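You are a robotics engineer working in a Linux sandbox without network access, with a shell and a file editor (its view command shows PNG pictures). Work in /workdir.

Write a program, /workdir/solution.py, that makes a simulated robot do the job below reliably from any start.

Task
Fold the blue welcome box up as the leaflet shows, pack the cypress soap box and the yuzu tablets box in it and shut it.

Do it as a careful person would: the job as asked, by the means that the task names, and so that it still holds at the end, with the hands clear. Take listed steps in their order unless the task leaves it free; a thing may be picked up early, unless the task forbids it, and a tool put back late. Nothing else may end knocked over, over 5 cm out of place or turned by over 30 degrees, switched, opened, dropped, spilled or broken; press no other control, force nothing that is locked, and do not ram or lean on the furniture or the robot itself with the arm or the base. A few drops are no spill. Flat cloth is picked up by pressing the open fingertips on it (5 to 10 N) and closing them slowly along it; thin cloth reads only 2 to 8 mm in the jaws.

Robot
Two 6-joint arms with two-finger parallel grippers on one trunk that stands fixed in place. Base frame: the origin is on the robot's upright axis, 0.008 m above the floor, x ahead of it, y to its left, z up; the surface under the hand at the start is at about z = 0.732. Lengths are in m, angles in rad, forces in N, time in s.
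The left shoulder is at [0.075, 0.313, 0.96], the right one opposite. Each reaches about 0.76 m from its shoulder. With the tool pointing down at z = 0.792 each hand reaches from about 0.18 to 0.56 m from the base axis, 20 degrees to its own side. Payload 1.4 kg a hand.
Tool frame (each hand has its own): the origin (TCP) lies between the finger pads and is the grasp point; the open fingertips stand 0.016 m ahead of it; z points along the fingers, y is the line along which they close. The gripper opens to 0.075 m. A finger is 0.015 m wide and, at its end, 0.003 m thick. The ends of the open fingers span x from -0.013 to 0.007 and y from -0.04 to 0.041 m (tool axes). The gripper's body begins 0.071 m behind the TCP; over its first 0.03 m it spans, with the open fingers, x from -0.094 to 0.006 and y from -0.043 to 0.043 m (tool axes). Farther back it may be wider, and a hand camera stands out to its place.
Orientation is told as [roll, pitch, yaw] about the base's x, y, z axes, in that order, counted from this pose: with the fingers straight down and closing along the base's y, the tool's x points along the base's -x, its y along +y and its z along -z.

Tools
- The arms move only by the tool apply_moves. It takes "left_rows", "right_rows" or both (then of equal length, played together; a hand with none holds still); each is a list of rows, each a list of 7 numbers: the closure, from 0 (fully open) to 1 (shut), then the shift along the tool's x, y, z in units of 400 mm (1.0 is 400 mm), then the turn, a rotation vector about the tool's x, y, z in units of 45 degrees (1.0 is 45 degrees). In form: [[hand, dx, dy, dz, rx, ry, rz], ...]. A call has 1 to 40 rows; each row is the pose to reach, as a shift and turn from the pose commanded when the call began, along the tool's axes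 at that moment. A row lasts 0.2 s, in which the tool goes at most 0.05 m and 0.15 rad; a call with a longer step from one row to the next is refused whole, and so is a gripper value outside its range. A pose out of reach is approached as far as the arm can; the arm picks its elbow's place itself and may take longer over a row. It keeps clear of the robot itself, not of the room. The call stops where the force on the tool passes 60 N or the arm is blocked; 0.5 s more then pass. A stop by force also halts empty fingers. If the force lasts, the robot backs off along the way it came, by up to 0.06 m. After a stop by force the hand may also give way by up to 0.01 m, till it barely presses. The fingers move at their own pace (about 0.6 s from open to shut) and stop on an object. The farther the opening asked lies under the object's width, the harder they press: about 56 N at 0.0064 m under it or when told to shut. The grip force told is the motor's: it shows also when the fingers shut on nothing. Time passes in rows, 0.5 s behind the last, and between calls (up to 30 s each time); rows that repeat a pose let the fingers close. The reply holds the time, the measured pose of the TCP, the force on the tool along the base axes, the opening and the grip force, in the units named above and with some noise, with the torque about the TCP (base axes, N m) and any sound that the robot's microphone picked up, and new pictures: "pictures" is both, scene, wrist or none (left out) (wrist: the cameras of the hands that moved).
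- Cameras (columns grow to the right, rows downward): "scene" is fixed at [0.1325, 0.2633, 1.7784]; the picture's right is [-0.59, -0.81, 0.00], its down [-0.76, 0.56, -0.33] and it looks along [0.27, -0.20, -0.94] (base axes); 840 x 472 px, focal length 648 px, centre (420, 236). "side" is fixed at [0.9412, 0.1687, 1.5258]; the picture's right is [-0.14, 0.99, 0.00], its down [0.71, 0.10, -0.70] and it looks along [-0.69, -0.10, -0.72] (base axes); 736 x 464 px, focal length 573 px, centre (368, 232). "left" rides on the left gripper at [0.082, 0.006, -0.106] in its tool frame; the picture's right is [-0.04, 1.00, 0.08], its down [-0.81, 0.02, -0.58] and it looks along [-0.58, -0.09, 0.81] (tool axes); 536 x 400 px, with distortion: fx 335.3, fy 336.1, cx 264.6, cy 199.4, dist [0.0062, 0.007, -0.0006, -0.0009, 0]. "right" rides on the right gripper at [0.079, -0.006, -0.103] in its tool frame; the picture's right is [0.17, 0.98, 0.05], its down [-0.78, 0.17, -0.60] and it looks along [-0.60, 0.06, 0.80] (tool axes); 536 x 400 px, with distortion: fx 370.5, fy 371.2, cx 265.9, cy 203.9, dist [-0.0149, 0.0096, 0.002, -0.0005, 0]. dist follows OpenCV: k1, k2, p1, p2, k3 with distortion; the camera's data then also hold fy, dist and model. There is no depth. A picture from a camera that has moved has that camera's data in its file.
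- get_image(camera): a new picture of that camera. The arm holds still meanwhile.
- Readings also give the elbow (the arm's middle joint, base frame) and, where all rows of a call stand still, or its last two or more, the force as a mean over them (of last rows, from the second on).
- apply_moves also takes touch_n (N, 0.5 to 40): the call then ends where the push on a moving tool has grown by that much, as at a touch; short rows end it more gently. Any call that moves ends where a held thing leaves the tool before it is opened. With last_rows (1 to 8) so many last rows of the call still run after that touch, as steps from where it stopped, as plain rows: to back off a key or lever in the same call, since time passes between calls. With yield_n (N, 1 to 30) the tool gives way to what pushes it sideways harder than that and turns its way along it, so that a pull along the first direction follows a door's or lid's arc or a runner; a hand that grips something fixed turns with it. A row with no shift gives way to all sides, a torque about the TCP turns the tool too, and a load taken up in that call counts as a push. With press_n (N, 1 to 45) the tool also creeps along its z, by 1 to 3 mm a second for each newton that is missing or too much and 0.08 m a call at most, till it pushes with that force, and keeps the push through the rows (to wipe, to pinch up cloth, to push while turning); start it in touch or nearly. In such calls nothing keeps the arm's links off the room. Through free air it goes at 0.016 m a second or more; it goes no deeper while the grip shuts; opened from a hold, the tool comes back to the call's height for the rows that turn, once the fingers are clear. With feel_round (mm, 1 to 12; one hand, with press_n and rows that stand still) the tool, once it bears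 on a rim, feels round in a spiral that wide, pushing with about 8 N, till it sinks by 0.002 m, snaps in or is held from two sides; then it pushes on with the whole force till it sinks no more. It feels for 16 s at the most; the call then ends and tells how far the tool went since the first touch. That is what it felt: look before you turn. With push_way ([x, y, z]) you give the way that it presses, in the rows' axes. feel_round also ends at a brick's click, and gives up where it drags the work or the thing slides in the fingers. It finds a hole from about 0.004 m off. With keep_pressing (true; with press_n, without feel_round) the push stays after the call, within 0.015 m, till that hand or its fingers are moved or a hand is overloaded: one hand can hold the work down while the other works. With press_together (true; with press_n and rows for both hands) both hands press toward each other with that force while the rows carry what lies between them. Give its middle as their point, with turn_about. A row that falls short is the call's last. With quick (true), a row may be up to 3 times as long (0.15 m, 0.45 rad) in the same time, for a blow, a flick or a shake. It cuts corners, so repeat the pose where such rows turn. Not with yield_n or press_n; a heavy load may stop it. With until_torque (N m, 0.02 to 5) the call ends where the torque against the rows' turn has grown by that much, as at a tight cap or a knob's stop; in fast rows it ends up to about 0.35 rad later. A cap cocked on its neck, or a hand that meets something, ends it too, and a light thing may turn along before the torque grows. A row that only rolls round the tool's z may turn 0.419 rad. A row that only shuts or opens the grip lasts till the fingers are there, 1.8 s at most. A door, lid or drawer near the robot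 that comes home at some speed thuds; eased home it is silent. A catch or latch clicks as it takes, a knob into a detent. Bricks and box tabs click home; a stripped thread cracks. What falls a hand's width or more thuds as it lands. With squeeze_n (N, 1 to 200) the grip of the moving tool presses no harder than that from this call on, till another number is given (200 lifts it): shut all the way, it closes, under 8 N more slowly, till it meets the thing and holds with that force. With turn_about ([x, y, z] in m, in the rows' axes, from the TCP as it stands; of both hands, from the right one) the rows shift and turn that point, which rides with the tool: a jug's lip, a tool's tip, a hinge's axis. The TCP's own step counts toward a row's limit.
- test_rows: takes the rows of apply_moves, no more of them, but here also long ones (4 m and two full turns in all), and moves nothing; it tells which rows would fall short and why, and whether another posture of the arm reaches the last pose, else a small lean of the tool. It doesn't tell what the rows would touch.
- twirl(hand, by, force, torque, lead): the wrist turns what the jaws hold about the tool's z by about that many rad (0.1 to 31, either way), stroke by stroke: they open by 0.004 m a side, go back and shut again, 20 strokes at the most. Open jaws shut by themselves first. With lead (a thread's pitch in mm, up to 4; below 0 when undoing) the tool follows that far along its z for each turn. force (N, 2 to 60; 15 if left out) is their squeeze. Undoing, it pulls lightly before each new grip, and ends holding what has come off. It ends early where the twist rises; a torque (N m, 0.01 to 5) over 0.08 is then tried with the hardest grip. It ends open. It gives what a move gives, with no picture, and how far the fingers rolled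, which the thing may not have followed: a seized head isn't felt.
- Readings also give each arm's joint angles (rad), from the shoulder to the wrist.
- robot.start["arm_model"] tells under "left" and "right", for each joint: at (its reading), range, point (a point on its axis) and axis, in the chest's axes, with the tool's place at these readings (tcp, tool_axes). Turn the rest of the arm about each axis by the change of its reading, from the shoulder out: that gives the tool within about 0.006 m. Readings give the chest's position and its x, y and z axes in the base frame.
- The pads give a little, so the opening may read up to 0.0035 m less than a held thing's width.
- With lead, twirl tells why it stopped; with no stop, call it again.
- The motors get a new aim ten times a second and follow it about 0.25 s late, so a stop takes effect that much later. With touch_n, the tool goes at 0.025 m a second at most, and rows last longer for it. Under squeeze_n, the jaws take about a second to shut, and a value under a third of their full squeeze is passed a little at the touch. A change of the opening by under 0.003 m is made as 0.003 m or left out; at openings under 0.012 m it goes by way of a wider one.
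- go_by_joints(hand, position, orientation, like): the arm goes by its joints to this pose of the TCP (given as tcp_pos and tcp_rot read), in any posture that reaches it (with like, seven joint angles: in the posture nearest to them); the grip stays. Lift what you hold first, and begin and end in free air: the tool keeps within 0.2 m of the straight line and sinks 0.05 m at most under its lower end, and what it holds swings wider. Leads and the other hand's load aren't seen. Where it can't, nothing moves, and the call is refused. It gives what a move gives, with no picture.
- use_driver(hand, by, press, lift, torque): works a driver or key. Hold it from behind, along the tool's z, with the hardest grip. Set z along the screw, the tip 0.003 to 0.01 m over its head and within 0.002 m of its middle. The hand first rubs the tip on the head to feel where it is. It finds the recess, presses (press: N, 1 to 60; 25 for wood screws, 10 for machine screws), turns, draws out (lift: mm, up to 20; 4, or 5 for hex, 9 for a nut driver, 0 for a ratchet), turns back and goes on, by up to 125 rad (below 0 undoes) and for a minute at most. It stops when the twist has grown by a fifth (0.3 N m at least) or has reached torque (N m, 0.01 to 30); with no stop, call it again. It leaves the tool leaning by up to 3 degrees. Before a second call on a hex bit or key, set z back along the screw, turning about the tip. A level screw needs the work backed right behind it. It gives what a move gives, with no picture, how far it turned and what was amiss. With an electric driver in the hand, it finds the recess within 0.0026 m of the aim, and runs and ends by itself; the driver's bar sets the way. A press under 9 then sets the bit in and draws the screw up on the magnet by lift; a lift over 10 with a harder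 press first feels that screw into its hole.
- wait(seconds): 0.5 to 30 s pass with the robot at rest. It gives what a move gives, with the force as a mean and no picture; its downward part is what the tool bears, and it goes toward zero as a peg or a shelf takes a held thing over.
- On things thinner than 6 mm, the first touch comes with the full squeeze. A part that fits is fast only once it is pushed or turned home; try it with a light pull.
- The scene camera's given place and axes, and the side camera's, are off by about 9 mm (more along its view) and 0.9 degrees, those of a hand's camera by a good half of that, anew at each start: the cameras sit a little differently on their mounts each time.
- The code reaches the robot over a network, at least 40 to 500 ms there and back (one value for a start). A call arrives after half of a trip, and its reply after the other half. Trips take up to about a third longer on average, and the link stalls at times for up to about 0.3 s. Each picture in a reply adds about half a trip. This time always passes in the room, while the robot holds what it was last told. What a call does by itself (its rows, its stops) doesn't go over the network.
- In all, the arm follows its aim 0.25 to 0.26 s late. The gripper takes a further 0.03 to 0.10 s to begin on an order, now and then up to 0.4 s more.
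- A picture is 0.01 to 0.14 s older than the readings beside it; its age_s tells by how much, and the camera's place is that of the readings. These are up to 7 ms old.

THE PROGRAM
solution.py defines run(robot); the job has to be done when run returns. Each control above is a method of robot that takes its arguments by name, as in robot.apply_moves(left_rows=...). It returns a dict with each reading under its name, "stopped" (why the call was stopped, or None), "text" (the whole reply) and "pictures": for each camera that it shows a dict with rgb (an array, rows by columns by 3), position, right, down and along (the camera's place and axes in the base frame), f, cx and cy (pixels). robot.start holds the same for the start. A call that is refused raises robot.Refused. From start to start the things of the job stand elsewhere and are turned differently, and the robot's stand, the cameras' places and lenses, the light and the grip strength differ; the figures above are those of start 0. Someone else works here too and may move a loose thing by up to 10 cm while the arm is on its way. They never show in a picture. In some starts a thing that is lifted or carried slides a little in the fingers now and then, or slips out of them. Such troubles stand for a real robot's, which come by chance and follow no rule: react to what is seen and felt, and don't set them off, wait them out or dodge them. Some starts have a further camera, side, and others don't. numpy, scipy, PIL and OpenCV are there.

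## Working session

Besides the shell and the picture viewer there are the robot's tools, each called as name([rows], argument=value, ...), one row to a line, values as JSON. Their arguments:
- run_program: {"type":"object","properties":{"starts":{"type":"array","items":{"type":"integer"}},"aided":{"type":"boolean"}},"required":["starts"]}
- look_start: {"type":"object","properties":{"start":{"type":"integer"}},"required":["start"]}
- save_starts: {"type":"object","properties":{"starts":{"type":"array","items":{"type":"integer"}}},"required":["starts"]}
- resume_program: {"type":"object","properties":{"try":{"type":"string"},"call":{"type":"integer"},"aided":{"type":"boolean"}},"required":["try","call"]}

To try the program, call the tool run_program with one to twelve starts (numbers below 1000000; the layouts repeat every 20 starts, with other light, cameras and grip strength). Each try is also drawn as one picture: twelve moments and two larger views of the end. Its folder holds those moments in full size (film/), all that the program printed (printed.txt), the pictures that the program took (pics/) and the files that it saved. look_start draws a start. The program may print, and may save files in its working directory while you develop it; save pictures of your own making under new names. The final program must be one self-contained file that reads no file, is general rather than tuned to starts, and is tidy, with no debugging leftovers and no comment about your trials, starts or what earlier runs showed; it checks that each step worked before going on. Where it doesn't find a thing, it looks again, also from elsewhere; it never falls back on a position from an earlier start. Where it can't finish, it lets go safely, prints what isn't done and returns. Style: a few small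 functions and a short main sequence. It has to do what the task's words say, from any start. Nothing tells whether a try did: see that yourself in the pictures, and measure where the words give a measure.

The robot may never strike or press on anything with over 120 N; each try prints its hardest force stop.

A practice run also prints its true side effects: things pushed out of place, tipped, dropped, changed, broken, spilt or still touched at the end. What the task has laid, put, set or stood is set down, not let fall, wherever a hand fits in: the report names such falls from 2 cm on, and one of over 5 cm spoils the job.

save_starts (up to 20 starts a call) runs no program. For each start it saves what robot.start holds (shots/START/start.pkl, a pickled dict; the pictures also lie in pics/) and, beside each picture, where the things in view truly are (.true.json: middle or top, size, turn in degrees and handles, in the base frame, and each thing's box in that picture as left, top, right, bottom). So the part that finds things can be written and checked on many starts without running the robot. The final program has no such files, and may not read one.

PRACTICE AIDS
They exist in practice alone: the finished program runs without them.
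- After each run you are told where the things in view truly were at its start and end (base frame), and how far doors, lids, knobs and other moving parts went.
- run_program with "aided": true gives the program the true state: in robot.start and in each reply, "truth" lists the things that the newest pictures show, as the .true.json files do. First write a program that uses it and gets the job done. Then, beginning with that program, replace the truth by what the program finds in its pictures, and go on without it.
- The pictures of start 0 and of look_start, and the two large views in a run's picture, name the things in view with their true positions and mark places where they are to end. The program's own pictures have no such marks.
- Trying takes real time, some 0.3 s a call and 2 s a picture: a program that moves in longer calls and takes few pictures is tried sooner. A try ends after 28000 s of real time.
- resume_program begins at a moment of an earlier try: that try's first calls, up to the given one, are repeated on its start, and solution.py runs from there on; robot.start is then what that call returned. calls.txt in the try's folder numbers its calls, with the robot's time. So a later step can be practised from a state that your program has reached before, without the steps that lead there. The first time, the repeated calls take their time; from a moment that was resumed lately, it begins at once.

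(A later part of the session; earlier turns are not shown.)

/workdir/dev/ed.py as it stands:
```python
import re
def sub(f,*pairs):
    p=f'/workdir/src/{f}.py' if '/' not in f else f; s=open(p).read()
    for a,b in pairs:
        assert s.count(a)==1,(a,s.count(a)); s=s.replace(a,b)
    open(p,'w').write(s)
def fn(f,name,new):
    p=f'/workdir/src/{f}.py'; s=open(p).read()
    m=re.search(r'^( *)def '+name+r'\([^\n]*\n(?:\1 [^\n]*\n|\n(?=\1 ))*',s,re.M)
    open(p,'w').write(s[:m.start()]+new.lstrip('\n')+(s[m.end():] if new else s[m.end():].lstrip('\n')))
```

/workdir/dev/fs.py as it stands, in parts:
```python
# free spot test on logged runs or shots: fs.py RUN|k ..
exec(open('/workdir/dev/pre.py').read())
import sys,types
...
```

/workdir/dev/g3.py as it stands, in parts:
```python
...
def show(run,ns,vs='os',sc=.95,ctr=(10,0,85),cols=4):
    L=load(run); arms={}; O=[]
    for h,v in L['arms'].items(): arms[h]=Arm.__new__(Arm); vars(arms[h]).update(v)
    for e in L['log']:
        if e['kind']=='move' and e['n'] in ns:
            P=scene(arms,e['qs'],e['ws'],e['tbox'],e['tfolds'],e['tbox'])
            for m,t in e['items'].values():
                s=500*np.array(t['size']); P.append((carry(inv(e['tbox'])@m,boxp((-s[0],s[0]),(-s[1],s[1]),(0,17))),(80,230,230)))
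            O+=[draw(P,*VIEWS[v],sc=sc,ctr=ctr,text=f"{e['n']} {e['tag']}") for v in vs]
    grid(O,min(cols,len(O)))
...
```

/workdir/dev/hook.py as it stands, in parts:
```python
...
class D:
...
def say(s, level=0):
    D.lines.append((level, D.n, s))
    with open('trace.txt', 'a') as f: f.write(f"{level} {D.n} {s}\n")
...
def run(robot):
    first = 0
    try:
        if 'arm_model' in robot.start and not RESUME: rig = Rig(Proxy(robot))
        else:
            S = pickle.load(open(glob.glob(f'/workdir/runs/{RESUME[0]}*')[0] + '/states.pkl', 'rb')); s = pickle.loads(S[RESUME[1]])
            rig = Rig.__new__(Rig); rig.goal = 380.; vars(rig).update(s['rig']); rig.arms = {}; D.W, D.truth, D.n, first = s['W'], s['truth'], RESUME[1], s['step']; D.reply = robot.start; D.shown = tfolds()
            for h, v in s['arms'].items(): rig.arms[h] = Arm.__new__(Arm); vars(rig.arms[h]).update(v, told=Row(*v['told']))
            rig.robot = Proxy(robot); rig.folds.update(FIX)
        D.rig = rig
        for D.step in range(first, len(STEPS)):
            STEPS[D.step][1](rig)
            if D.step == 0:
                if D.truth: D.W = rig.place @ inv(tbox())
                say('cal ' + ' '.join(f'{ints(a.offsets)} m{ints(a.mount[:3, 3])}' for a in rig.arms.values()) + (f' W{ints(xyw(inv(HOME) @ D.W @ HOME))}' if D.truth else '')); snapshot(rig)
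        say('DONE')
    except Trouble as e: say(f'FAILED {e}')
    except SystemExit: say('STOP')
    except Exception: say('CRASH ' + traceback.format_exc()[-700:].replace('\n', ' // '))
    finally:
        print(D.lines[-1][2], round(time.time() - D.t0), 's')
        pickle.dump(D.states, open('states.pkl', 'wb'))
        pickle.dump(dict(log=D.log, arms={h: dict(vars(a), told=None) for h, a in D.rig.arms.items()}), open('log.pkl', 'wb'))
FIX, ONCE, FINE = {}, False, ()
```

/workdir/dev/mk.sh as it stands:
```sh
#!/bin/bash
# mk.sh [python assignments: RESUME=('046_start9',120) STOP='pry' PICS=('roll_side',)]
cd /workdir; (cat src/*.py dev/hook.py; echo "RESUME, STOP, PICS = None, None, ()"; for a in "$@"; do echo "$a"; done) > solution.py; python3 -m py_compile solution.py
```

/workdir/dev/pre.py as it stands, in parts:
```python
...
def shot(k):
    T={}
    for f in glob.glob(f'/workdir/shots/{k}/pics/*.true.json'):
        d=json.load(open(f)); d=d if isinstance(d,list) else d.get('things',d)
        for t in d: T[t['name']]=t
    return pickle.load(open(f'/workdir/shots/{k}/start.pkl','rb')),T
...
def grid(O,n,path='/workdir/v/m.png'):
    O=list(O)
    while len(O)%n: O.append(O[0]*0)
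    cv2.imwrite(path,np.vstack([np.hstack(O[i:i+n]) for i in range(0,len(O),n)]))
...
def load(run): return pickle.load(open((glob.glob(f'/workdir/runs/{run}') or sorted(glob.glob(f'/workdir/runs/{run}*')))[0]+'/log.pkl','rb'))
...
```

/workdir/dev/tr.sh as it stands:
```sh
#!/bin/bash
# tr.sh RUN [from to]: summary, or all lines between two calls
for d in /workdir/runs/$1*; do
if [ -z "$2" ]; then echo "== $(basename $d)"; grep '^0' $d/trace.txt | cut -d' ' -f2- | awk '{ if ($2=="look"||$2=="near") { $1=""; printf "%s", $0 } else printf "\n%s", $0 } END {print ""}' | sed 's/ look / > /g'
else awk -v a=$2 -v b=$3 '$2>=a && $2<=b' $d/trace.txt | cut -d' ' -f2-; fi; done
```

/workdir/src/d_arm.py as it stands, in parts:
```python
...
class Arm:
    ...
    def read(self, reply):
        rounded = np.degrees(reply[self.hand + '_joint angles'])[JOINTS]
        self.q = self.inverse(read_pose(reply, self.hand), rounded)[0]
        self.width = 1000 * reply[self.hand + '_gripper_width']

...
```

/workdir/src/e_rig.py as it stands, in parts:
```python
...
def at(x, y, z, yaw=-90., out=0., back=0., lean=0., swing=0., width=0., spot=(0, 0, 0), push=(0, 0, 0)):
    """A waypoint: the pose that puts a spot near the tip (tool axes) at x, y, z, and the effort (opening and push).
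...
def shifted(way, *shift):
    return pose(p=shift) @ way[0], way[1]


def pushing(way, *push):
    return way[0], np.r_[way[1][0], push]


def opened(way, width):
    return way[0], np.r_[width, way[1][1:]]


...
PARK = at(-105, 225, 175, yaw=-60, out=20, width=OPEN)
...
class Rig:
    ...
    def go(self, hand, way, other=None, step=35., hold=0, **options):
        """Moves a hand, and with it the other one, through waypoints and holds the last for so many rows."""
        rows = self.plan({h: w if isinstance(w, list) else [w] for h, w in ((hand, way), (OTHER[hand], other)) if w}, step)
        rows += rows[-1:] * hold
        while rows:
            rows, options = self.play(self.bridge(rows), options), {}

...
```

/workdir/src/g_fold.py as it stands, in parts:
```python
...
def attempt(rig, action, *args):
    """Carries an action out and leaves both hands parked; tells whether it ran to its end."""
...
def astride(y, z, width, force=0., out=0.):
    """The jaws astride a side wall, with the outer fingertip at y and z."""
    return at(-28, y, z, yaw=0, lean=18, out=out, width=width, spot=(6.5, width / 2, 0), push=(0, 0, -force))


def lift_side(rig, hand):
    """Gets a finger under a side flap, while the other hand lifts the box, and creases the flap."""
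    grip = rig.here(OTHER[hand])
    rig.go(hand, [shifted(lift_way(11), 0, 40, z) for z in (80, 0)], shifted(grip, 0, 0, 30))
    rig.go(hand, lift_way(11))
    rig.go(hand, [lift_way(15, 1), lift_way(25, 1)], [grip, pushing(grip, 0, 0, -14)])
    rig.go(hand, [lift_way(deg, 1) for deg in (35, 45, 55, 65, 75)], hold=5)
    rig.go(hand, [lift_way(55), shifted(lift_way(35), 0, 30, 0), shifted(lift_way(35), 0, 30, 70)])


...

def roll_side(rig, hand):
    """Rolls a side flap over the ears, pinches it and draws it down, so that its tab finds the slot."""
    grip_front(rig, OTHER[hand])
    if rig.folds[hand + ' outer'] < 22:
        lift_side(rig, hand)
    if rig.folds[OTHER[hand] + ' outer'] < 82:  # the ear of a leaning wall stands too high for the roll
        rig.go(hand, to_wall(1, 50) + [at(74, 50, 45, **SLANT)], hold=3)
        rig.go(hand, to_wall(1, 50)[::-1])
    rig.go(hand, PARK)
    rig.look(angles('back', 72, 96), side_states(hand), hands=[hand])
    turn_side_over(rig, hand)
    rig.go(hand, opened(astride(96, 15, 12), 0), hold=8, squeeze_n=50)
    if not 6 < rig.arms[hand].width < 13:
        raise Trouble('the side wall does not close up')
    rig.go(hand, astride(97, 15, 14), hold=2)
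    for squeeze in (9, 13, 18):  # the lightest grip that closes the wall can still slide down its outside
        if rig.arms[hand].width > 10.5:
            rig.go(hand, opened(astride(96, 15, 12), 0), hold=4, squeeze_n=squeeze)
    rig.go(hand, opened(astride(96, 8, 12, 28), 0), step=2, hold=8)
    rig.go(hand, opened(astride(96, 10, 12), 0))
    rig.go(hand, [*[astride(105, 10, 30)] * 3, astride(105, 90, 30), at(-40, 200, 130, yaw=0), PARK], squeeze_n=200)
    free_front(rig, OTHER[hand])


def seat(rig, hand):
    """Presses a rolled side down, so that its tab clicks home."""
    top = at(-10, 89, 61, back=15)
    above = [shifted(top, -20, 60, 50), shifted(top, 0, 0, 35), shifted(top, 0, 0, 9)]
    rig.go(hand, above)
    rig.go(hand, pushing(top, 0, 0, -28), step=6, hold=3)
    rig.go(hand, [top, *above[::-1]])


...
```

```bash
cd /workdir && python3 - <<'EOF'
exec(open('dev/ed.py').read())
sub('/workdir/dev/hook.py',("        D.rig = rig\n","        D.rig = rig\n        if DO: exec(DO, {**globals(), 'rig': rig}); raise SystemExit\n"),("FIX, ONCE, FINE = {}, False, ()","FIX, ONCE, FINE, DO = {}, False, (), None"))
EOF
cat > dev/do.sh <<'EOF'
#!/bin/bash
# do.sh RUN call [assignments] <<< code : resumes and runs the code with rig
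r=$1; n=$2; shift 2; /workdir/dev/mk.sh "RESUME=('$r',$n)" "DO=r'''$(cat)
'''" "$@"
EOF
chmod +x dev/do.sh
dev/do.sh 066_start21 271 "PICS=('seat','<module>')" "FINE=('right outer','right top','right inner')" <<'EOF'
attempt(rig, seat, 'right')
rig.frame = rig.place
for y in (85, 81):
    top = at(-10, y, 61, back=15)
    above = [shifted(top, -20, 60, 50), shifted(top, 0, 0, 35), shifted(top, 0, 0, 9)]
    rig.go('right', above)
    for f in (6, 12, 20, 30, 40):
        rig.go('right', pushing(top, 0, 0, -f), step=6, hold=3)
    rig.go('right', [top, *above[::-1]])
EOF
cat dev/mont.py; sed -n 1,40p dev/pre.py
```

```text
import sys,pickle,numpy as np,cv2
# usage: mont.py run [cams] [from] [to] [cols] [scale]
run=sys.argv[1]; cams=sys.argv[2].split(',') if len(sys.argv)>2 else ['left','right','scene','side']
a=int(sys.argv[3]) if len(sys.argv)>3 else 0; b=int(sys.argv[4]) if len(sys.argv)>4 else 999
cols=int(sys.argv[5]) if len(sys.argv)>5 else 4; w=int(sys.argv[6]) if len(sys.argv)>6 else 480
import glob
run=glob.glob(f'/workdir/runs/{run}_*')[0]
L=pickle.load(open(run+'/log.pkl','rb')); I=[]
for i,e in enumerate(L):
    for c,p in e['pictures'].items():
        if c in cams and i>0:
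            im=p['rgb'][:,:,::-1].copy(); h=w*3//4
            s=min(w/im.shape[1],h/im.shape[0]); im=cv2.resize(im,None,fx=s,fy=s,interpolation=cv2.INTER_AREA if s<1 else cv2.INTER_CUBIC)
            im=(255*(im/255.)**0.7).astype(np.uint8)
            o=np.zeros((h,w,3),np.uint8); o[:im.shape[0],:im.shape[1]]=im[:h,:w]
            cv2.putText(o,f'{len(I)}:{i} {c} {e["tag"]}',(3,16),0,.5,(0,255,255),1); I.append(o)
print(len(I)); I=I[a:b]
while len(I)%cols: I.append(I[0]*0)
cv2.imwrite('/workdir/v/m.png',np.vstack([np.hstack(I[i:i+cols]) for i in range(0,len(I),cols)]))
import json,glob,pickle,time,sys,os
os.environ.setdefault('OMP_NUM_THREADS','1'); os.environ.setdefault('OPENBLAS_NUM_THREADS','1')
for _f in sorted(glob.glob('/workdir/src/*.py')): exec(compile(open(_f).read(),_f,'exec'))
np.set_printoptions(precision=1,suppress=True,linewidth=200)
def shot(k):
    T={}
    for f in glob.glob(f'/workdir/shots/{k}/pics/*.true.json'):
        d=json.load(open(f)); d=d if isinstance(d,list) else d.get('things',d)
        for t in d: T[t['name']]=t
    return pickle.load(open(f'/workdir/shots/{k}/start.pkl','rb')),T
def tplace(T):
    b=T['blue welcome box']; return pose(rz(b['yaw']+90),1000*np.array(b['centre'])-[0,0,1.5])
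def xyw(m): return np.r_[m[:2,3],to_vec(m[:3,:3])[2]]
def short(k): return ''.join(w[0] for w in k.split()) if ' ' in k else k
def ints(v): return ','.join(str(int(round(x))) for x in v)
def grid(O,n,path='/workdir/v/m.png'):
    O=list(O)
    while len(O)%n: O.append(O[0]*0)
    cv2.imwrite(path,np.vstack([np.hstack(O[i:i+n]) for i in range(0,len(O),n)]))
def overlay(v,place,folds,size=(480,400),box=None,reach=3,text=''):
    cam=inv(place)@v.camera; which,uv,n=v.borders(cam,folds); w2,uv2,_=v.edges(cam,folds,reach)
    if box is None:
        allp=uv if len(uv)>10 else np.array([(0,0),v.blue.shape[::-1]]); lo,hi=allp.min(0)-12,allp.max(0)+12
    else: lo,hi=np.array(box[:2]),np.array(box[2:])
    s=min(np.array(size)/(hi-lo)); M=np.array([[s,0,-s*lo[0]],[0,s,-s*lo[1]]])
    im=cv2.warpAffine((255*(v.pic['rgb'][...,::-1]/255.)**.65).astype(np.uint8),M,size,flags=cv2.INTER_CUBIC)
    for p in uv: cv2.circle(im,tuple(np.round((p-lo)*s).astype(int).tolist()),1,(0,0,255),-1)
    for p in uv2: cv2.circle(im,tuple(np.round((p-lo)*s).astype(int).tolist()),1,(0,255,0),-1)
    cv2.putText(im,text,(3,14),0,.5,(0,255,255),1)
    return im
def load(run): return pickle.load(open((glob.glob(f'/workdir/runs/{run}') or sorted(glob.glob(f'/workdir/runs/{run}*')))[0]+'/log.pkl','rb'))
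def looks(run):
    L=load(run)['log']
    for i,e in enumerate(L):
        if e['kind']=='look': yield e,[View(p['pic'],p['camera']) for p in L[i-1-len(e['hands']):i]]
```

resume_program(try="066_start21", call=271, aided=true)

```text
start 21: the program ran to its end; ended at 549 s after 0 calls; force stops 0; side effects: none; picture: runs/068_start21/film.png
truly, at the start (base frame, m): blue welcome box middle [0.379, -0.088, 0.733], turned -105.0 degrees; cypress soap box middle [0.518, -0.433, 0.742], turned 79.0 degrees; blue welcome box inside top [0.382, -0.089, 0.735], turned -105.0 degrees; yuzu tablets box middle [0.606, 0.207, 0.741], turned -7.0 degrees; blue welcome box right inner wall middle [0.33, -0.267, 0.733], turned to -0.0 degrees (shut 90.0, open 0.0); blue welcome box right wall top middle [0.338, -0.237, 0.733], turned to -0.0 degrees (shut 90.0, open 0.0); blue welcome box left inner wall middle [0.427, 0.092, 0.733], turned to -0.0 degrees (shut 90.0, open 0.0); blue welcome box right outer wall middle [0.346, -0.206, 0.733], turned to -0.0 degrees (shut 90.0, open 0.0); blue welcome box right back ear middle [0.425, -0.217, 0.733], turned to 0.0 degrees (shut 90.0, open 0.0)
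truly, at the end (base frame, m): blue welcome box middle [0.387, -0.003, 0.733], turned -89.0 degrees; cypress soap box middle [0.518, -0.433, 0.742], turned 79.0 degrees; blue welcome box inside top [0.391, -0.003, 0.735], turned -89.0 degrees; yuzu tablets box middle [0.606, 0.207, 0.741], turned -7.0 degrees; blue welcome box right wall top middle [0.389, -0.093, 0.793], turned to 69.7 degrees (shut 90.0, open 0.0); blue welcome box left inner wall middle [0.383, 0.183, 0.735], turned to 0.0 degrees (shut 90.0, open 0.0); blue welcome box right lid wing middle [0.449, -0.105, 0.841], turned to 0.0 degrees (shut 90.0, open 0.0); blue welcome box left lid wing middle [0.444, 0.101, 0.841], turned to 1.4 degrees (shut 90.0, open 0.0); blue welcome box left front ear middle [0.355, 0.089, 0.762], turned to 83.6 degrees (shut 90.0, open 0.0); blue welcome box left wall top middle [0.383, 0.152, 0.734], turned to -0.0 degrees (shut 90.0, open 0.0); blue welcome box right outer wall middle [0.389, -0.096, 0.763], turned to 89.8 degrees (shut 90.0, open 0.0); blue welcome box right inner wall middle [0.389, -0.089, 0.766], turned to 108.4 degrees (shut 90.0, open 0.0); blue welcome box left outer wall middle [0.384, 0.119, 0.734], turned to 0.9 degrees (shut 90.0, open 0.0); blue welcome box right back ear middle [0.421, -0.092, 0.763], turned to 89.5 degrees (shut 90.0, open 0.0); blue welcome box left back ear middle [0.417, 0.091, 0.763], turned to 81.9 degrees (shut 90.0, open 0.0); blue welcome box front wall middle [0.335, -0.004, 0.762], turned to 88.2 degrees (shut 90.0, open 0.0)
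truly, parts that move: blue welcome box right inner wall turns from 90 (shut) to 0 (open) degrees: -0 at the start, -0 to 108.4 on the way, 108.4 at the end; blue welcome box right wall top turns from 90 (shut) to 0 (open) degrees: -0 at the start, -0 to 69.7 on the way, 69.7 at the end; blue welcome box left inner wall turns from 90 (shut) to 0 (open) degrees: -0 at the start, -0 to -0 on the way, 0 at the end; blue welcome box right outer wall turns from 90 (shut) to 0 (open) degrees: -0 at the start, -0 to 89.8 on the way, 89.8 at the end; blue welcome box right back ear turns from 90 (shut) to 0 (open) degrees: 0 at the start, 0 to 89.5 on the way, 89.5 at the end; blue welcome box right lid wing turns from 90 (shut) to 0 (open) degrees: 0 at the start, 0 to 0 on the way, 0 at the end; blue welcome box left lid wing turns from 90 (shut) to 0 (open) degrees: 1.4 at the start, 1.4 to 1.4 on the way, 1.4 at the end; blue welcome box left front ear turns from 90 (shut) to 0 (open) degrees: 83.6 at the start, 83.6 to 83.6 on the way, 83.6 at the end
CRASH  raise SystemExit //            ~~~~^^^^^^^^^^^^^^^^^^^^^^^^^^^^^^^ //   File "<string>", line 1, in <module> //   File "solution.py", line 1466, in dev_attempt //     snapshot(rig); say(f"{action.__name__} {' '.join(str(a) for a in args if isinstance(a, (str, int)))}") //     ~~~~~~~~^^^^^ //   File "solution.py", line 1463, in snapshot //     D.states[D.n] = pickle.dumps(dict(time=D.reply.get('time'), step=D.step, W=D.W, truth=D.truth, rig={k: v for k, v in vars(rig).items() if k not in ('robot', 'arms')}, arms={h: dict(vars(a), told=tuple(a.told)) for h, a in rig.arms.items()})) //                                                                      ^^^^^^ // AttributeError: type object 'D' has no attribute 'step' //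  0 s
```

```bash
cd /workdir && cut -c1-150 runs/068_start21/trace.txt
```

```text
0 271 CRASH  raise SystemExit //            ~~~~^^^^^^^^^^^^^^^^^^^^^^^^^^^^^^^ //   File "<string>", line 1, in <module> //   File "solution.py", lin
```

```bash
cd /workdir && sed -i 's/        D.rig = rig$/        D.rig, D.step = rig, first/' dev/hook.py solution.py && grep -c "D.rig, D.step" solution.py
```

```text
1
```

resume_program(try="066_start21", call=271, aided=true)

```text
start 21: the program ran to its end; ended at 585 s after 18 calls; force stops 0; side effects: none; picture: runs/069_start21/film.png
truly, at the start (base frame, m): blue welcome box middle [0.379, -0.088, 0.733], turned -105.0 degrees; cypress soap box middle [0.518, -0.433, 0.742], turned 79.0 degrees; blue welcome box inside top [0.382, -0.089, 0.735], turned -105.0 degrees; yuzu tablets box middle [0.606, 0.207, 0.741], turned -7.0 degrees; blue welcome box right inner wall middle [0.33, -0.267, 0.733], turned to -0.0 degrees (shut 90.0, open 0.0); blue welcome box right wall top middle [0.338, -0.237, 0.733], turned to -0.0 degrees (shut 90.0, open 0.0); blue welcome box left inner wall middle [0.427, 0.092, 0.733], turned to -0.0 degrees (shut 90.0, open 0.0); blue welcome box right outer wall middle [0.346, -0.206, 0.733], turned to -0.0 degrees (shut 90.0, open 0.0); blue welcome box right back ear middle [0.425, -0.217, 0.733], turned to 0.0 degrees (shut 90.0, open 0.0)
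truly, at the end (base frame, m): blue welcome box middle [0.392, -0.005, 0.733], turned -88.0 degrees; cypress soap box middle [0.518, -0.433, 0.742], turned 79.0 degrees; blue welcome box inside top [0.396, -0.005, 0.735], turned -88.0 degrees; yuzu tablets box middle [0.606, 0.207, 0.741], turned -7.0 degrees; blue welcome box right wall top middle [0.395, -0.095, 0.793], turned to 70.3 degrees (shut 90.0, open 0.0); blue welcome box right lid wing middle [0.455, -0.106, 0.841], turned to 0.0 degrees (shut 90.0, open 0.0); blue welcome box right outer wall middle [0.395, -0.099, 0.763], turned to 89.7 degrees (shut 90.0, open 0.0); blue welcome box right inner wall middle [0.394, -0.091, 0.766], turned to 107.0 degrees (shut 90.0, open 0.0); blue welcome box right back ear middle [0.426, -0.094, 0.763], turned to 89.4 degrees (shut 90.0, open 0.0); blue welcome box front wall middle [0.339, -0.007, 0.762], turned to 87.9 degrees (shut 90.0, open 0.0); blue welcome box lid middle [0.452, -0.003, 0.841], turned to 1.0 degrees (shut 90.0, open 0.0); blue welcome box tuck flap middle [0.457, -0.003, 0.916], turned to -0.1 degrees (shut 90.0, open 0.0); blue welcome box back wall middle [0.446, -0.003, 0.763], turned to 85.1 degrees (shut 90.0, open 0.0); blue welcome box left inner wall middle [0.386, 0.181, 0.734], turned to 0.0 degrees (shut 90.0, open 0.0); blue welcome box left front ear middle [0.359, 0.086, 0.762], turned to 83.6 degrees (shut 90.0, open 0.0); blue welcome box left lid wing middle [0.448, 0.1, 0.841], turned to 1.3 degrees (shut 90.0, open 0.0)
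truly, parts that move: blue welcome box right inner wall turns from 90 (shut) to 0 (open) degrees: -0 at the start, -0 to 108.4 on the way, 107 at the end; blue welcome box right wall top turns from 90 (shut) to 0 (open) degrees: -0 at the start, -0 to 71.5 on the way, 70.3 at the end; blue welcome box left inner wall turns from 90 (shut) to 0 (open) degrees: -0 at the start, -0 to -0 on the way, 0 at the end; blue welcome box right outer wall turns from 90 (shut) to 0 (open) degrees: -0 at the start, -0 to 89.8 on the way, 89.7 at the end; blue welcome box right back ear turns from 90 (shut) to 0 (open) degrees: 0 at the start, 0 to 89.5 on the way, 89.4 at the end; blue welcome box right lid wing turns from 90 (shut) to 0 (open) degrees: 0 at the start, 0 to 0 on the way, 0 at the end; blue welcome box left lid wing turns from 90 (shut) to 0 (open) degrees: 1.4 at the start, 1.3 to 1.4 on the way, 1.3 at the end; blue welcome box left front ear turns from 90 (shut) to 0 (open) degrees: 83.6 at the start, 83.6 to 83.6 on the way, 83.6 at the end
STOP 57 s
```

```bash
cd /workdir && cut -c1-150 runs/069_start21/trace.txt; cat > dev/pv.py <<'EOF'
# pv.py RUN n,n,.. cam x0,y0,x1,y1 scale cols
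exec(open('/workdir/dev/pre.py').read())
L=load(sys.argv[1])['log']; ns=eval(sys.argv[2]+','); x0,y0,x1,y1=eval(sys.argv[4]); s=float(sys.argv[5]); O=[]
for e in L:
    if e['kind']=='pic' and e['n'] in ns and e['cam'] in sys.argv[3]:
        o=np.zeros((y1-y0,x1-x0,3),np.uint8); a=e['pic']['rgb'][y0:y1,x0:x1,::-1]; o[:a.shape[0],:a.shape[1]]=255*(a/255.)**.65
        o=cv2.resize(o,None,fx=s,fy=s,interpolation=cv2.INTER_CUBIC); cv2.putText(o,f"{e['n']} {e['tag']}",(3,14),0,.5,(0,0,255),1); O.append(o)
grid(O,int(sys.argv[6]))
EOF
python3 dev/pv.py 069 272,273 right 100,120,436,400 1.6 2
```

```text
0 271 seat right
1 272 seat+4 || r -11,90,69 e-1,1,-1 89.8 69.7 108.4
1 273 seat+5 || r -18,93,55 e-8,4,-6 89.7 71.1 107.0
1 274 seat+6 || r -34,148,108 e-4,-1,-3 89.7 70.1 107.8
1 275 park+2 || l -106,225,173 e-1,0,-2 r -108,225,172 e-3,0,-3 89.7 70.1 107.8
1 276 <module>+5 || r -11,85,67 e-1,0,-3 89.7 70.1 107.8
1 277 <module>+7 || r -13,85,63 e-3,0,2 89.7 70.3 107.6
1 278 <module>+7 || r -13,86,62 e-3,1,1 89.7 70.7 107.1
1 279 <module>+7 ri=107|| r -14,86,61 e-4,1,0 89.7 71.0 106.7
1 280 <module>+7 rt=71|| r -17,89,55 e-7,4,-6 89.6 71.3 106.3
1 281 <module>+7 || r -18,89,54 e-8,4,-7 89.6 71.5 106.0
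1 282 <module>+8 || r -32,146,107 e-2,1,-4 89.7 70.3 107.0
1 283 <module>+5 || r -10,82,70 e0,1,0 89.7 70.3 107.0
1 284 <module>+7 |box 1,-3,0| r -15,83,62 e-5,2,1 89.7 70.6 106.8
1 285 <module>+7 |box 1,-3,0| r -14,84,60 e-4,3,-1 89.7 70.6 106.8
1 286 <module>+7 |box 1,-3,0| r -15,84,59 e-5,3,-2 89.7 70.6 106.7
1 287 <module>+7 |box 1,-3,0| r -19,86,53 e-9,5,-8 89.7 70.6 106.7
1 288 <module>+7 |box 1,-3,0| r -20,87,52 e-10,6,-9 89.7 70.7 106.7
1 289 <module>+8 |box 4,-3,0| r -30,141,111 e0,0,0 89.7 70.3 107.0
0 289 STOP
```

View /workdir/v/m.png

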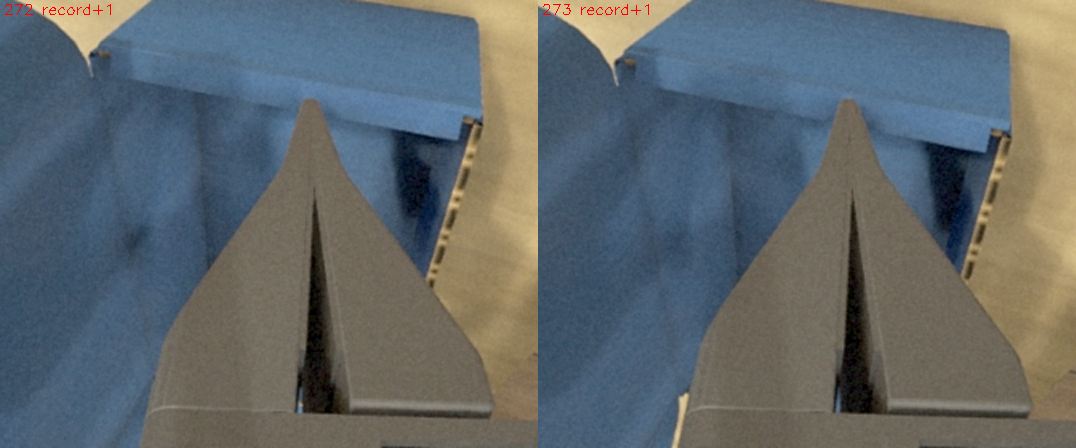

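```bash
cd /workdir && dev/do.sh 066_start21 271 "FINE=('right outer','right top','right inner','right_grasp_force')" <<'EOF'
hand='right'; rig.frame = rig.place
rig.go(hand, [at(-40, 200, 130, yaw=0), astride(105, 90, 30), astride(105, 15, 30)])
rig.go(hand, astride(97, 15, 14), hold=2)
rig.go(hand, opened(astride(96, 15, 12), 0), hold=4, squeeze_n=9)
for f in (20, 28, 36, 44):
    rig.go(hand, opened(astride(96, 8, 12, f), 0), step=2, hold=5); say(str(D.reply['right_wrist_force'])+str(D.reply['right_torque'])+str(D.reply['right_gripper_width']),1)
rig.go(hand, opened(astride(96, 10, 12), 0))
rig.go(hand, [*[astride(105, 10, 30)] * 3, astride(105, 90, 30)], squeeze_n=200)
EOF
```

```text
(no output)
```

resume_program(try="066_start21", call=271, aided=true)

```text
start 21: the program ran to its end; ended at 569 s after 9 calls; force stops 0; side effects: none; picture: runs/070_start21/film.png
truly, at the start (base frame, m): blue welcome box middle [0.379, -0.088, 0.733], turned -105.0 degrees; cypress soap box middle [0.518, -0.433, 0.742], turned 79.0 degrees; blue welcome box inside top [0.382, -0.089, 0.735], turned -105.0 degrees; yuzu tablets box middle [0.606, 0.207, 0.741], turned -7.0 degrees; blue welcome box right inner wall middle [0.33, -0.267, 0.733], turned to -0.0 degrees (shut 90.0, open 0.0); blue welcome box right wall top middle [0.338, -0.237, 0.733], turned to -0.0 degrees (shut 90.0, open 0.0); blue welcome box left inner wall middle [0.427, 0.092, 0.733], turned to -0.0 degrees (shut 90.0, open 0.0); blue welcome box right outer wall middle [0.346, -0.206, 0.733], turned to -0.0 degrees (shut 90.0, open 0.0); blue welcome box right back ear middle [0.425, -0.217, 0.733], turned to 0.0 degrees (shut 90.0, open 0.0)
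truly, at the end (base frame, m): blue welcome box middle [0.389, -0.001, 0.733], turned -88.0 degrees; cypress soap box middle [0.518, -0.433, 0.742], turned 79.0 degrees; blue welcome box inside top [0.393, -0.001, 0.735], turned -88.0 degrees; yuzu tablets box middle [0.606, 0.207, 0.741], turned -7.0 degrees; blue welcome box right wall top middle [0.392, -0.091, 0.791], turned to 93.4 degrees (shut 90.0, open 0.0); blue welcome box right front ear middle [0.363, -0.092, 0.762], turned to 89.4 degrees (shut 90.0, open 0.0); blue welcome box right inner wall middle [0.392, -0.087, 0.763], turned to 85.9 degrees (shut 90.0, open 0.0); blue welcome box right outer wall middle [0.392, -0.094, 0.763], turned to 89.5 degrees (shut 90.0, open 0.0); blue welcome box right lid wing middle [0.445, -0.102, 0.842], turned to 0.0 degrees (shut 90.0, open 0.0); blue welcome box right back ear middle [0.422, -0.09, 0.761], turned to 89.4 degrees (shut 90.0, open 0.0); blue welcome box front wall middle [0.336, -0.003, 0.762], turned to 88.5 degrees (shut 90.0, open 0.0); blue welcome box lid middle [0.441, 0.001, 0.841], turned to 0.4 degrees (shut 90.0, open 0.0); blue welcome box back wall middle [0.44, 0.001, 0.763], turned to 89.4 degrees (shut 90.0, open 0.0); blue welcome box tuck flap middle [0.441, 0.001, 0.917], turned to -0.1 degrees (shut 90.0, open 0.0); blue welcome box left front ear middle [0.355, 0.09, 0.762], turned to 83.6 degrees (shut 90.0, open 0.0); blue welcome box left back ear middle [0.414, 0.093, 0.761], turned to 81.8 degrees (shut 90.0, open 0.0)
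truly, parts that move: blue welcome box right inner wall turns from 90 (shut) to 0 (open) degrees: -0 at the start, -0 to 108.8 on the way, 85.9 at the end; blue welcome box right wall top turns from 90 (shut) to 0 (open) degrees: -0 at the start, -0 to 94.9 on the way, 93.4 at the end; blue welcome box left inner wall turns from 90 (shut) to 0 (open) degrees: -0 at the start, -0 to -0 on the way, 0 at the end; blue welcome box right outer wall turns from 90 (shut) to 0 (open) degrees: -0 at the start, -0 to 90 on the way, 89.5 at the end; blue welcome box right back ear turns from 90 (shut) to 0 (open) degrees: 0 at the start, 0 to 89.5 on the way, 89.4 at the end; blue welcome box right lid wing turns from 90 (shut) to 0 (open) degrees: 0 at the start, 0 to 0 on the way, 0 at the end; blue welcome box left lid wing turns from 90 (shut) to 0 (open) degrees: 1.4 at the start, 1.3 to 1.4 on the way, 1.3 at the end; blue welcome box left front ear turns from 90 (shut) to 0 (open) degrees: 83.6 at the start, 83.6 to 83.6 on the way, 83.6 at the end
STOP 36 s
```

```bash
cd /workdir && cut -c1-150 $(ls -d runs/* | tail -1)/trace.txt
```

```text
1 272 <module>+1 || r -22,87,18 e0,-3,1 89.8 69.7 108.4 0.1
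1 273 <module>+2 || r -22,87,18 e-1,-3,1 89.8 69.7 108.4 0.1
1 274 <module>+3 rt=71|box -1,3,-1| r -23,87,17 e-1,-3,0 w9 89.9 71.3 108.8 21.7
1 275 <module>+5 |box -1,3,-1| r -26,88,14 e-4,-2,4 w9 89.9 72.0 108.1 22.5
1 275 [-1.6, 0.9, 26.5][-0.21, -0.05, -0.05]0.0089
0 276 ! <module>+5 heard: click
1 276 <module>+5 rt=80 ri=100|box -1,3,-1| r -28,91,8 e-7,1,-2 w9 89.7 80.2 100.2 22.3
1 276 [-2.0, -0.2, 32.0][-0.2, -0.29, -0.06]0.0089
1 277 <module>+5 back=88 rt=89 ri=92|box -1,3,-1| r -29,91,6 e-7,1,-4 w9 90.0 88.7 91.8 22.6
1 277 [-3.7, -1.7, 38.8][-0.19, -0.49, -0.08]0.0089
1 278 <module>+5 rt=95 ri=86|box -1,3,-1| r -30,92,-1 e-8,2,-11 w9 89.7 94.7 85.8 24.4
1 278 [-1.8, -1.2, 41.0][-0.08, -0.48, -0.07]0.0092
1 279 <module>+6 || r -22,89,8 e0,-1,-4 w9 89.7 94.9 85.6 22.7
1 280 <module>+7 || r -23,88,85 e-1,-2,-7 89.5 93.4 85.9 0.0
0 280 STOP
```

```bash
cd /workdir && python3 - <<'EOF'
exec(open('dev/ed.py').read())
sub('g_fold',("""    rig.go(hand, astride(97, 15, 14), hold=2)
    for squeeze in (9, 13, 18):  # the lightest grip that closes the wall can still slide down its outside
        if rig.arms[hand].width > 10.5:
            rig.go(hand, opened(astride(96, 15, 12), 0), hold=4, squeeze_n=squeeze)
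    rig.go(hand, opened(astride(96, 8, 12, 28), 0), step=2, hold=8)
    rig.go(hand, opened(astride(96, 10, 12), 0))
    rig.go(hand, [*[astride(105, 10, 30)] * 3, astride(105, 90, 30), at(-40, 200, 130, yaw=0), PARK], squeeze_n=200)
""","""    draw_down(rig, hand)
"""),
('''def roll_side(rig, hand):
    """Rolls a side flap over the ears, pinches it and draws it down, so that its tab finds the slot."""
''','''def draw_down(rig, hand):
    """Pinches a rolled side and slides down it, which draws its tab into the slot."""
    rig.go(hand, astride(97, 15, 14), hold=2)
    for squeeze in (9, 13, 18):  # the lightest grip that closes the wall slides best
        if rig.arms[hand].width > 10.5:
            rig.go(hand, opened(astride(96, 15, 12), 0), hold=4, squeeze_n=squeeze)
    for force in (28, 37, 46):
        if 'click' not in rig.heard:
            rig.go(hand, opened(astride(96, 8, 12, force), 0), step=2, hold=8)
    rig.go(hand, opened(astride(96, 10, 12), 0))
    rig.go(hand, [TO_SIDE[-1]] * 2 + TO_SIDE[::-1] + [PARK], squeeze_n=200)


def roll_side(rig, hand):
    """Rolls a side flap over the ears and pinches it."""
    rig.heard = ''
'''),
('''def lift_side(rig, hand):''','''TO_SIDE = [at(-40, 200, 130, yaw=0), astride(105, 90, 30), astride(105, 12, 30)]


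def lift_side(rig, hand):'''),
('''    top = at(-10, 89, 61, back=15)
''','''    if 'click' not in rig.heard:
        rig.go(hand, TO_SIDE)
        draw_down(rig, hand)
    top = at(-10, 87, 61, back=15)
'''))
EOF
dev/tr.sh 066_start37 | cut -c1-200 | head -24; awk '$1==1 && $2>=197 && $2<=262' runs/066_start37/trace.txt | grep -v "slide\|park" | cut -c3-170
```

```text
== 066_start37

2 blank 324,-76,-10
55 cal 0,0,0,1,3,0 m-2,9,2 0,0,0,0,1,-1 m1,5,-4 W-6,0,1
59   spot 1.41@484,277 e-3,2,0 | 1.34@574,-332 e-2,-2,-1 > 313,-67,-10 e-1,0,0
63 slide  > 285,-3,0 e1,0,-1 back-0-1
85 pry left 36 104 > 260,8,-3 e1,0,-1 back15+1
95 slide  > 344,11,0 e0,0,-1 back15-1
116 pry right -38 45 > 356,-1,-1 e-1,0,0 floor14-0 front14-0 back14+0
126 slide  > 338,-2,1 e-2,0,0 back14-0
138 fold_back left > 340,3,0 e1,0,-1 floor0-0 back77-1
149 slide  > 385,1,0 e0,-1,-1 back77-3 lfe1+1 lbe-1+1 rfe0+2 rbe-1+1
164 fold_front left > 389,5,-1 e1,0,-1 front83+0 back75-0 lfe-1-1 lbe-1+1 rfe-1-0 rbe-1+1
181 press_wall left 1 > 386,8,0 e0,-1,0 front83+1 back82-1 lfe-1-0 lbe-1+1 rfe-1-0 rbe-1+1
197 fold_ear left back > 390,17,-2 e1,-1,-1 front79+1 back75-0 lfe-1-0 lbe69+1 rfe-1+0 rbe-1+0
207 fold_ear left back > 395,25,-4 e1,-1,-1 front78+1 back77+0 lfe-1-0 lbe71+1 rfe-1+0 rbe-1-0
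217 slide  > 383,23,1 e1,0,0 front78+0 back77-0 lfe-1-0 rfe-1+0 rbe-1+1
230 fold_ear left back > 389,31,-1 e1,-1,0 front77+1 back78+0 lfe-1+0 lbe70+1 rfe-1+1 rbe-1+1
240 fold_ear left front > 411,31,-16 e1,-1,0 front83+1 back77-0 lfe1-1 rfe-1-0 rbe-1+1
250 slide  > 386,28,-1 e0,-2,-1 front83+1 back77-1 lfe1-0 rfe-1+0 rbe-1+1
271 fold_ear left front > 406,28,-17 e2,-1,-1 front83+1 back76-1 lfe1-1 rfe-1+0 rbe-1+2
281 slide 
281 TROUBLE a pose is out of the left hand's reach > 406,28,-17 e2,-1,-1 front83+1 back76-1 lfe1-1 rfe-1-0 rbe-1+0
286 slide 
198 hold+3 || r 4,37,18 e1,1,1
199 hold+4 front=80|box 6,9,-1| r 3,34,3 e0,-2,-3
200 fold_ear+9 lbe=3|box 6,11,-1| l 91,121,24 e14,3,9
201 fold_ear+10 back=71 lid=-1 lbe=140|box 5,12,1| l 29,52,23 e-6,-7,2
202 fold_ear+11 back=75 lbe=69|box 8,14,-1| l -104,224,174 e1,-1,-1
203 let_go+1 |box 3,11,-1| r 2,88,112 e-1,1,-4
208 hold+3 || r 1,36,18 e-2,0,1
209 hold+4 front=79|box 5,10,0| r 1,33,2 e-2,-4,-4
210 fold_ear+9 |box 6,11,0| l 79,118,12 e1,0,1
211 fold_ear+10 lbe=143|box 6,11,0| l 32,53,24 e-5,-6,2
212 fold_ear+11 back=78 lbe=71|box 9,13,-1| l -103,224,175 e2,-1,0
213 let_go+1 |box 5,9,-1| r 3,87,114 e0,1,-2
231 hold+3 || r 1,37,18 e-2,0,0
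232 hold+4 |box 6,9,0| r 2,34,4 e-1,-2,-2
233 fold_ear+9 |box 6,10,0| l 77,119,13 e-1,1,1
234 fold_ear+10 back=75 lbe=142|box 6,10,0| l 33,53,25 e-3,-7,3
235 fold_ear+11 back=78 lbe=70|box 8,11,-1| l -104,225,174 e1,0,-1
236 let_go+1 |box 5,9,-2| r 3,86,113 e0,0,-4
241 hold+3 || r 2,38,20 e-1,1,3
242 hold+4 |box 6,10,0| r 2,34,6 e-1,-3,-1
243 fold_ear+9 |box 6,10,0| l -78,119,12 e0,1,0
244 fold_ear+10 front=85 lfe=1|box 25,3,-15| l -38,56,26 e-2,-4,4
245 fold_ear+11 front=83|box 25,3,-15| l -104,224,173 e1,-1,-2
246 let_go+1 |box 21,2,-15| r 2,88,114 e-1,1,-3
```

```bash
cd /workdir && for s in 20 21 22 23 29 31 32 36 38 39; do echo "== $s $(grep -E '^0 [0-9]+ cal' runs/066_start$s/trace.txt | cut -c6-)"; grep -A2 -E "^0 .* fold_ear" runs/066_start$s/trace.txt | grep "hold+4" | cut -c14-70 | tr '\n' ';'; echo; done; python3 - <<'EOF'
exec(open('/workdir/dev/g3.py').read())
for k in (17,37,20,21): 
    T=shot(k)[1]; print(k,{n:t.get('size') for n,t in T.items() if n in('blue welcome box','blue welcome box lid','cypress soap box','yuzu tablets box')})
show('066_start37',(198,199,201,244),'of',1.3,(10,0,60))
EOF
```

```text
== 20 cal -1,0,0,1,3,1 m-2,-2,3 1,0,0,-2,-1,1 m-3,0,-4 W-1,0,2
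front=80|| r -1,41,4 e-5,4,-2;|| r -2,43,4 e-5,6,-2;front=78|| l -5,43,2 e-8,6,-5;|| l -3,42,2 e-6,5,-4;lfe=81|| l -5,43,2 e-8,7,-4;
== 21 cal 1,-1,0,1,1,-2 m1,-3,-10 0,0,1,-1,1,-3 m-1,-1,2 W-6,-2,-1
|box 2,4,-1| r -2,38,4 e-5,1,-3;front=78|box 3,3,-1| r -2,40,4 e-5,3,-3;|| l -2,39,4 e-5,2,-2;lfe=86|box 3,-2,0| l 1,40,5 e-3,3,-1;
== 22 cal 0,0,0,0,0,2 m-2,4,11 0,0,0,-2,-1,-1 m2,-1,5 W1,-4,-1
front=80|| r -1,43,4 e-4,6,-3;front=77|| r -3,43,4 e-6,6,-2;|| l -3,41,5 e-7,5,-2;lfe=74|| l -3,45,4 e-6,8,-2;
== 23 cal 0,0,0,-2,0,2 m-4,2,5 -1,0,1,1,0,0 m1,-2,-1 W-1,6,0
front=79|| r -3,42,3 e-7,5,-4;|| r -5,41,3 e-8,4,-4;|| l -5,42,4 e-8,5,-2;|| l -5,41,5 e-8,4,-2;
== 29 cal -1,0,0,3,1,0 m-3,-1,5 1,0,1,1,-1,3 m6,-1,-1 W-5,2,1
|| r -5,40,2 e-8,3,-4;front=79|| r -5,40,3 e-8,3,-4;|| l -4,38,2 e-7,2,-4;|| l -4,40,2 e-7,3,-5;
== 31 cal 0,0,0,5,-1,2 m-3,2,1 0,0,0,-2,1,3 m0,1,3 W-4,-15,-1
|| r -1,43,5 e-4,6,-2;front=79|| r -3,44,4 e-6,8,-2;|| l -7,39,2 e-10,2,-5;|| l -6,39,3 e-9,3,-4;
== 32 cal 0,0,0,3,0,-2 m3,-1,3 0,0,0,0,0,2 m2,5,6 W-3,-4,0
front=79|| r -2,42,5 e-6,6,-2;|| r -4,43,4 e-7,6,-3;|| r -2,42,5 e-6,6,-2;|| l -4,41,2 e-8,4,-4;|| l -4,40,3 e-7,4,-4;
== 36 cal -1,0,0,1,-1,2 m4,0,-1 1,0,0,-2,2,-1 m-3,1,-1 W-1,-8,0
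|| r 0,42,3 e-3,5,-3;|| r -1,42,3 e-4,5,-4;|box 3,-3,0| l -2,39,4 e-6,2,-3;|box 3,-3,0| l -3,39,3 e-6,2,-3;
== 38 cal -1,1,0,3,-2,2 m0,0,-10 0,0,0,-3,0,1 m2,-2,-1 W2,-12,1
|| r 0,44,5 e-3,8,-1;|box 2,3,0| r -1,42,5 e-4,5,-1;|| l -6,36,3 e-9,-1,-4;|| l -5,37,2 e-8,1,-4;
== 39 cal -1,0,0,-1,-1,6 m-1,2,-7 1,0,0,0,2,1 m5,-2,4 W2,1,1
|| r 0,39,4 e-3,3,-2;front=79|box 3,2,0| r -1,42,3 e-4,5,-3;|| l -3,39,5 e-6,2,-2;lfe=85|| l -2,40,4 e-5,4,-2;lfe=84|| l -3,41,5 e-6,5,-2;|| l -1,41,5 e-5,4,-2;
17 {'blue welcome box': [0.186, 0.103, 0.003], 'cypress soap box': [0.078, 0.052, 0.018], 'yuzu tablets box': [0.095, 0.048, 0.017], 'blue welcome box lid': None}
37 {'blue welcome box': [0.186, 0.103, 0.003], 'cypress soap box': [0.078, 0.052, 0.018], 'yuzu tablets box': [0.095, 0.048, 0.017], 'blue welcome box lid': None}
20 {'blue welcome box': [0.186, 0.103, 0.003], 'cypress soap box': [0.07, 0.046, 0.018], 'yuzu tablets box': [0.088, 0.044, 0.017], 'blue welcome box lid': None}
21 {'blue welcome box': [0.186, 0.103, 0.003], 'cypress soap box': [0.075, 0.05, 0.019], 'yuzu tablets box': [0.088, 0.044, 0.017]}
```

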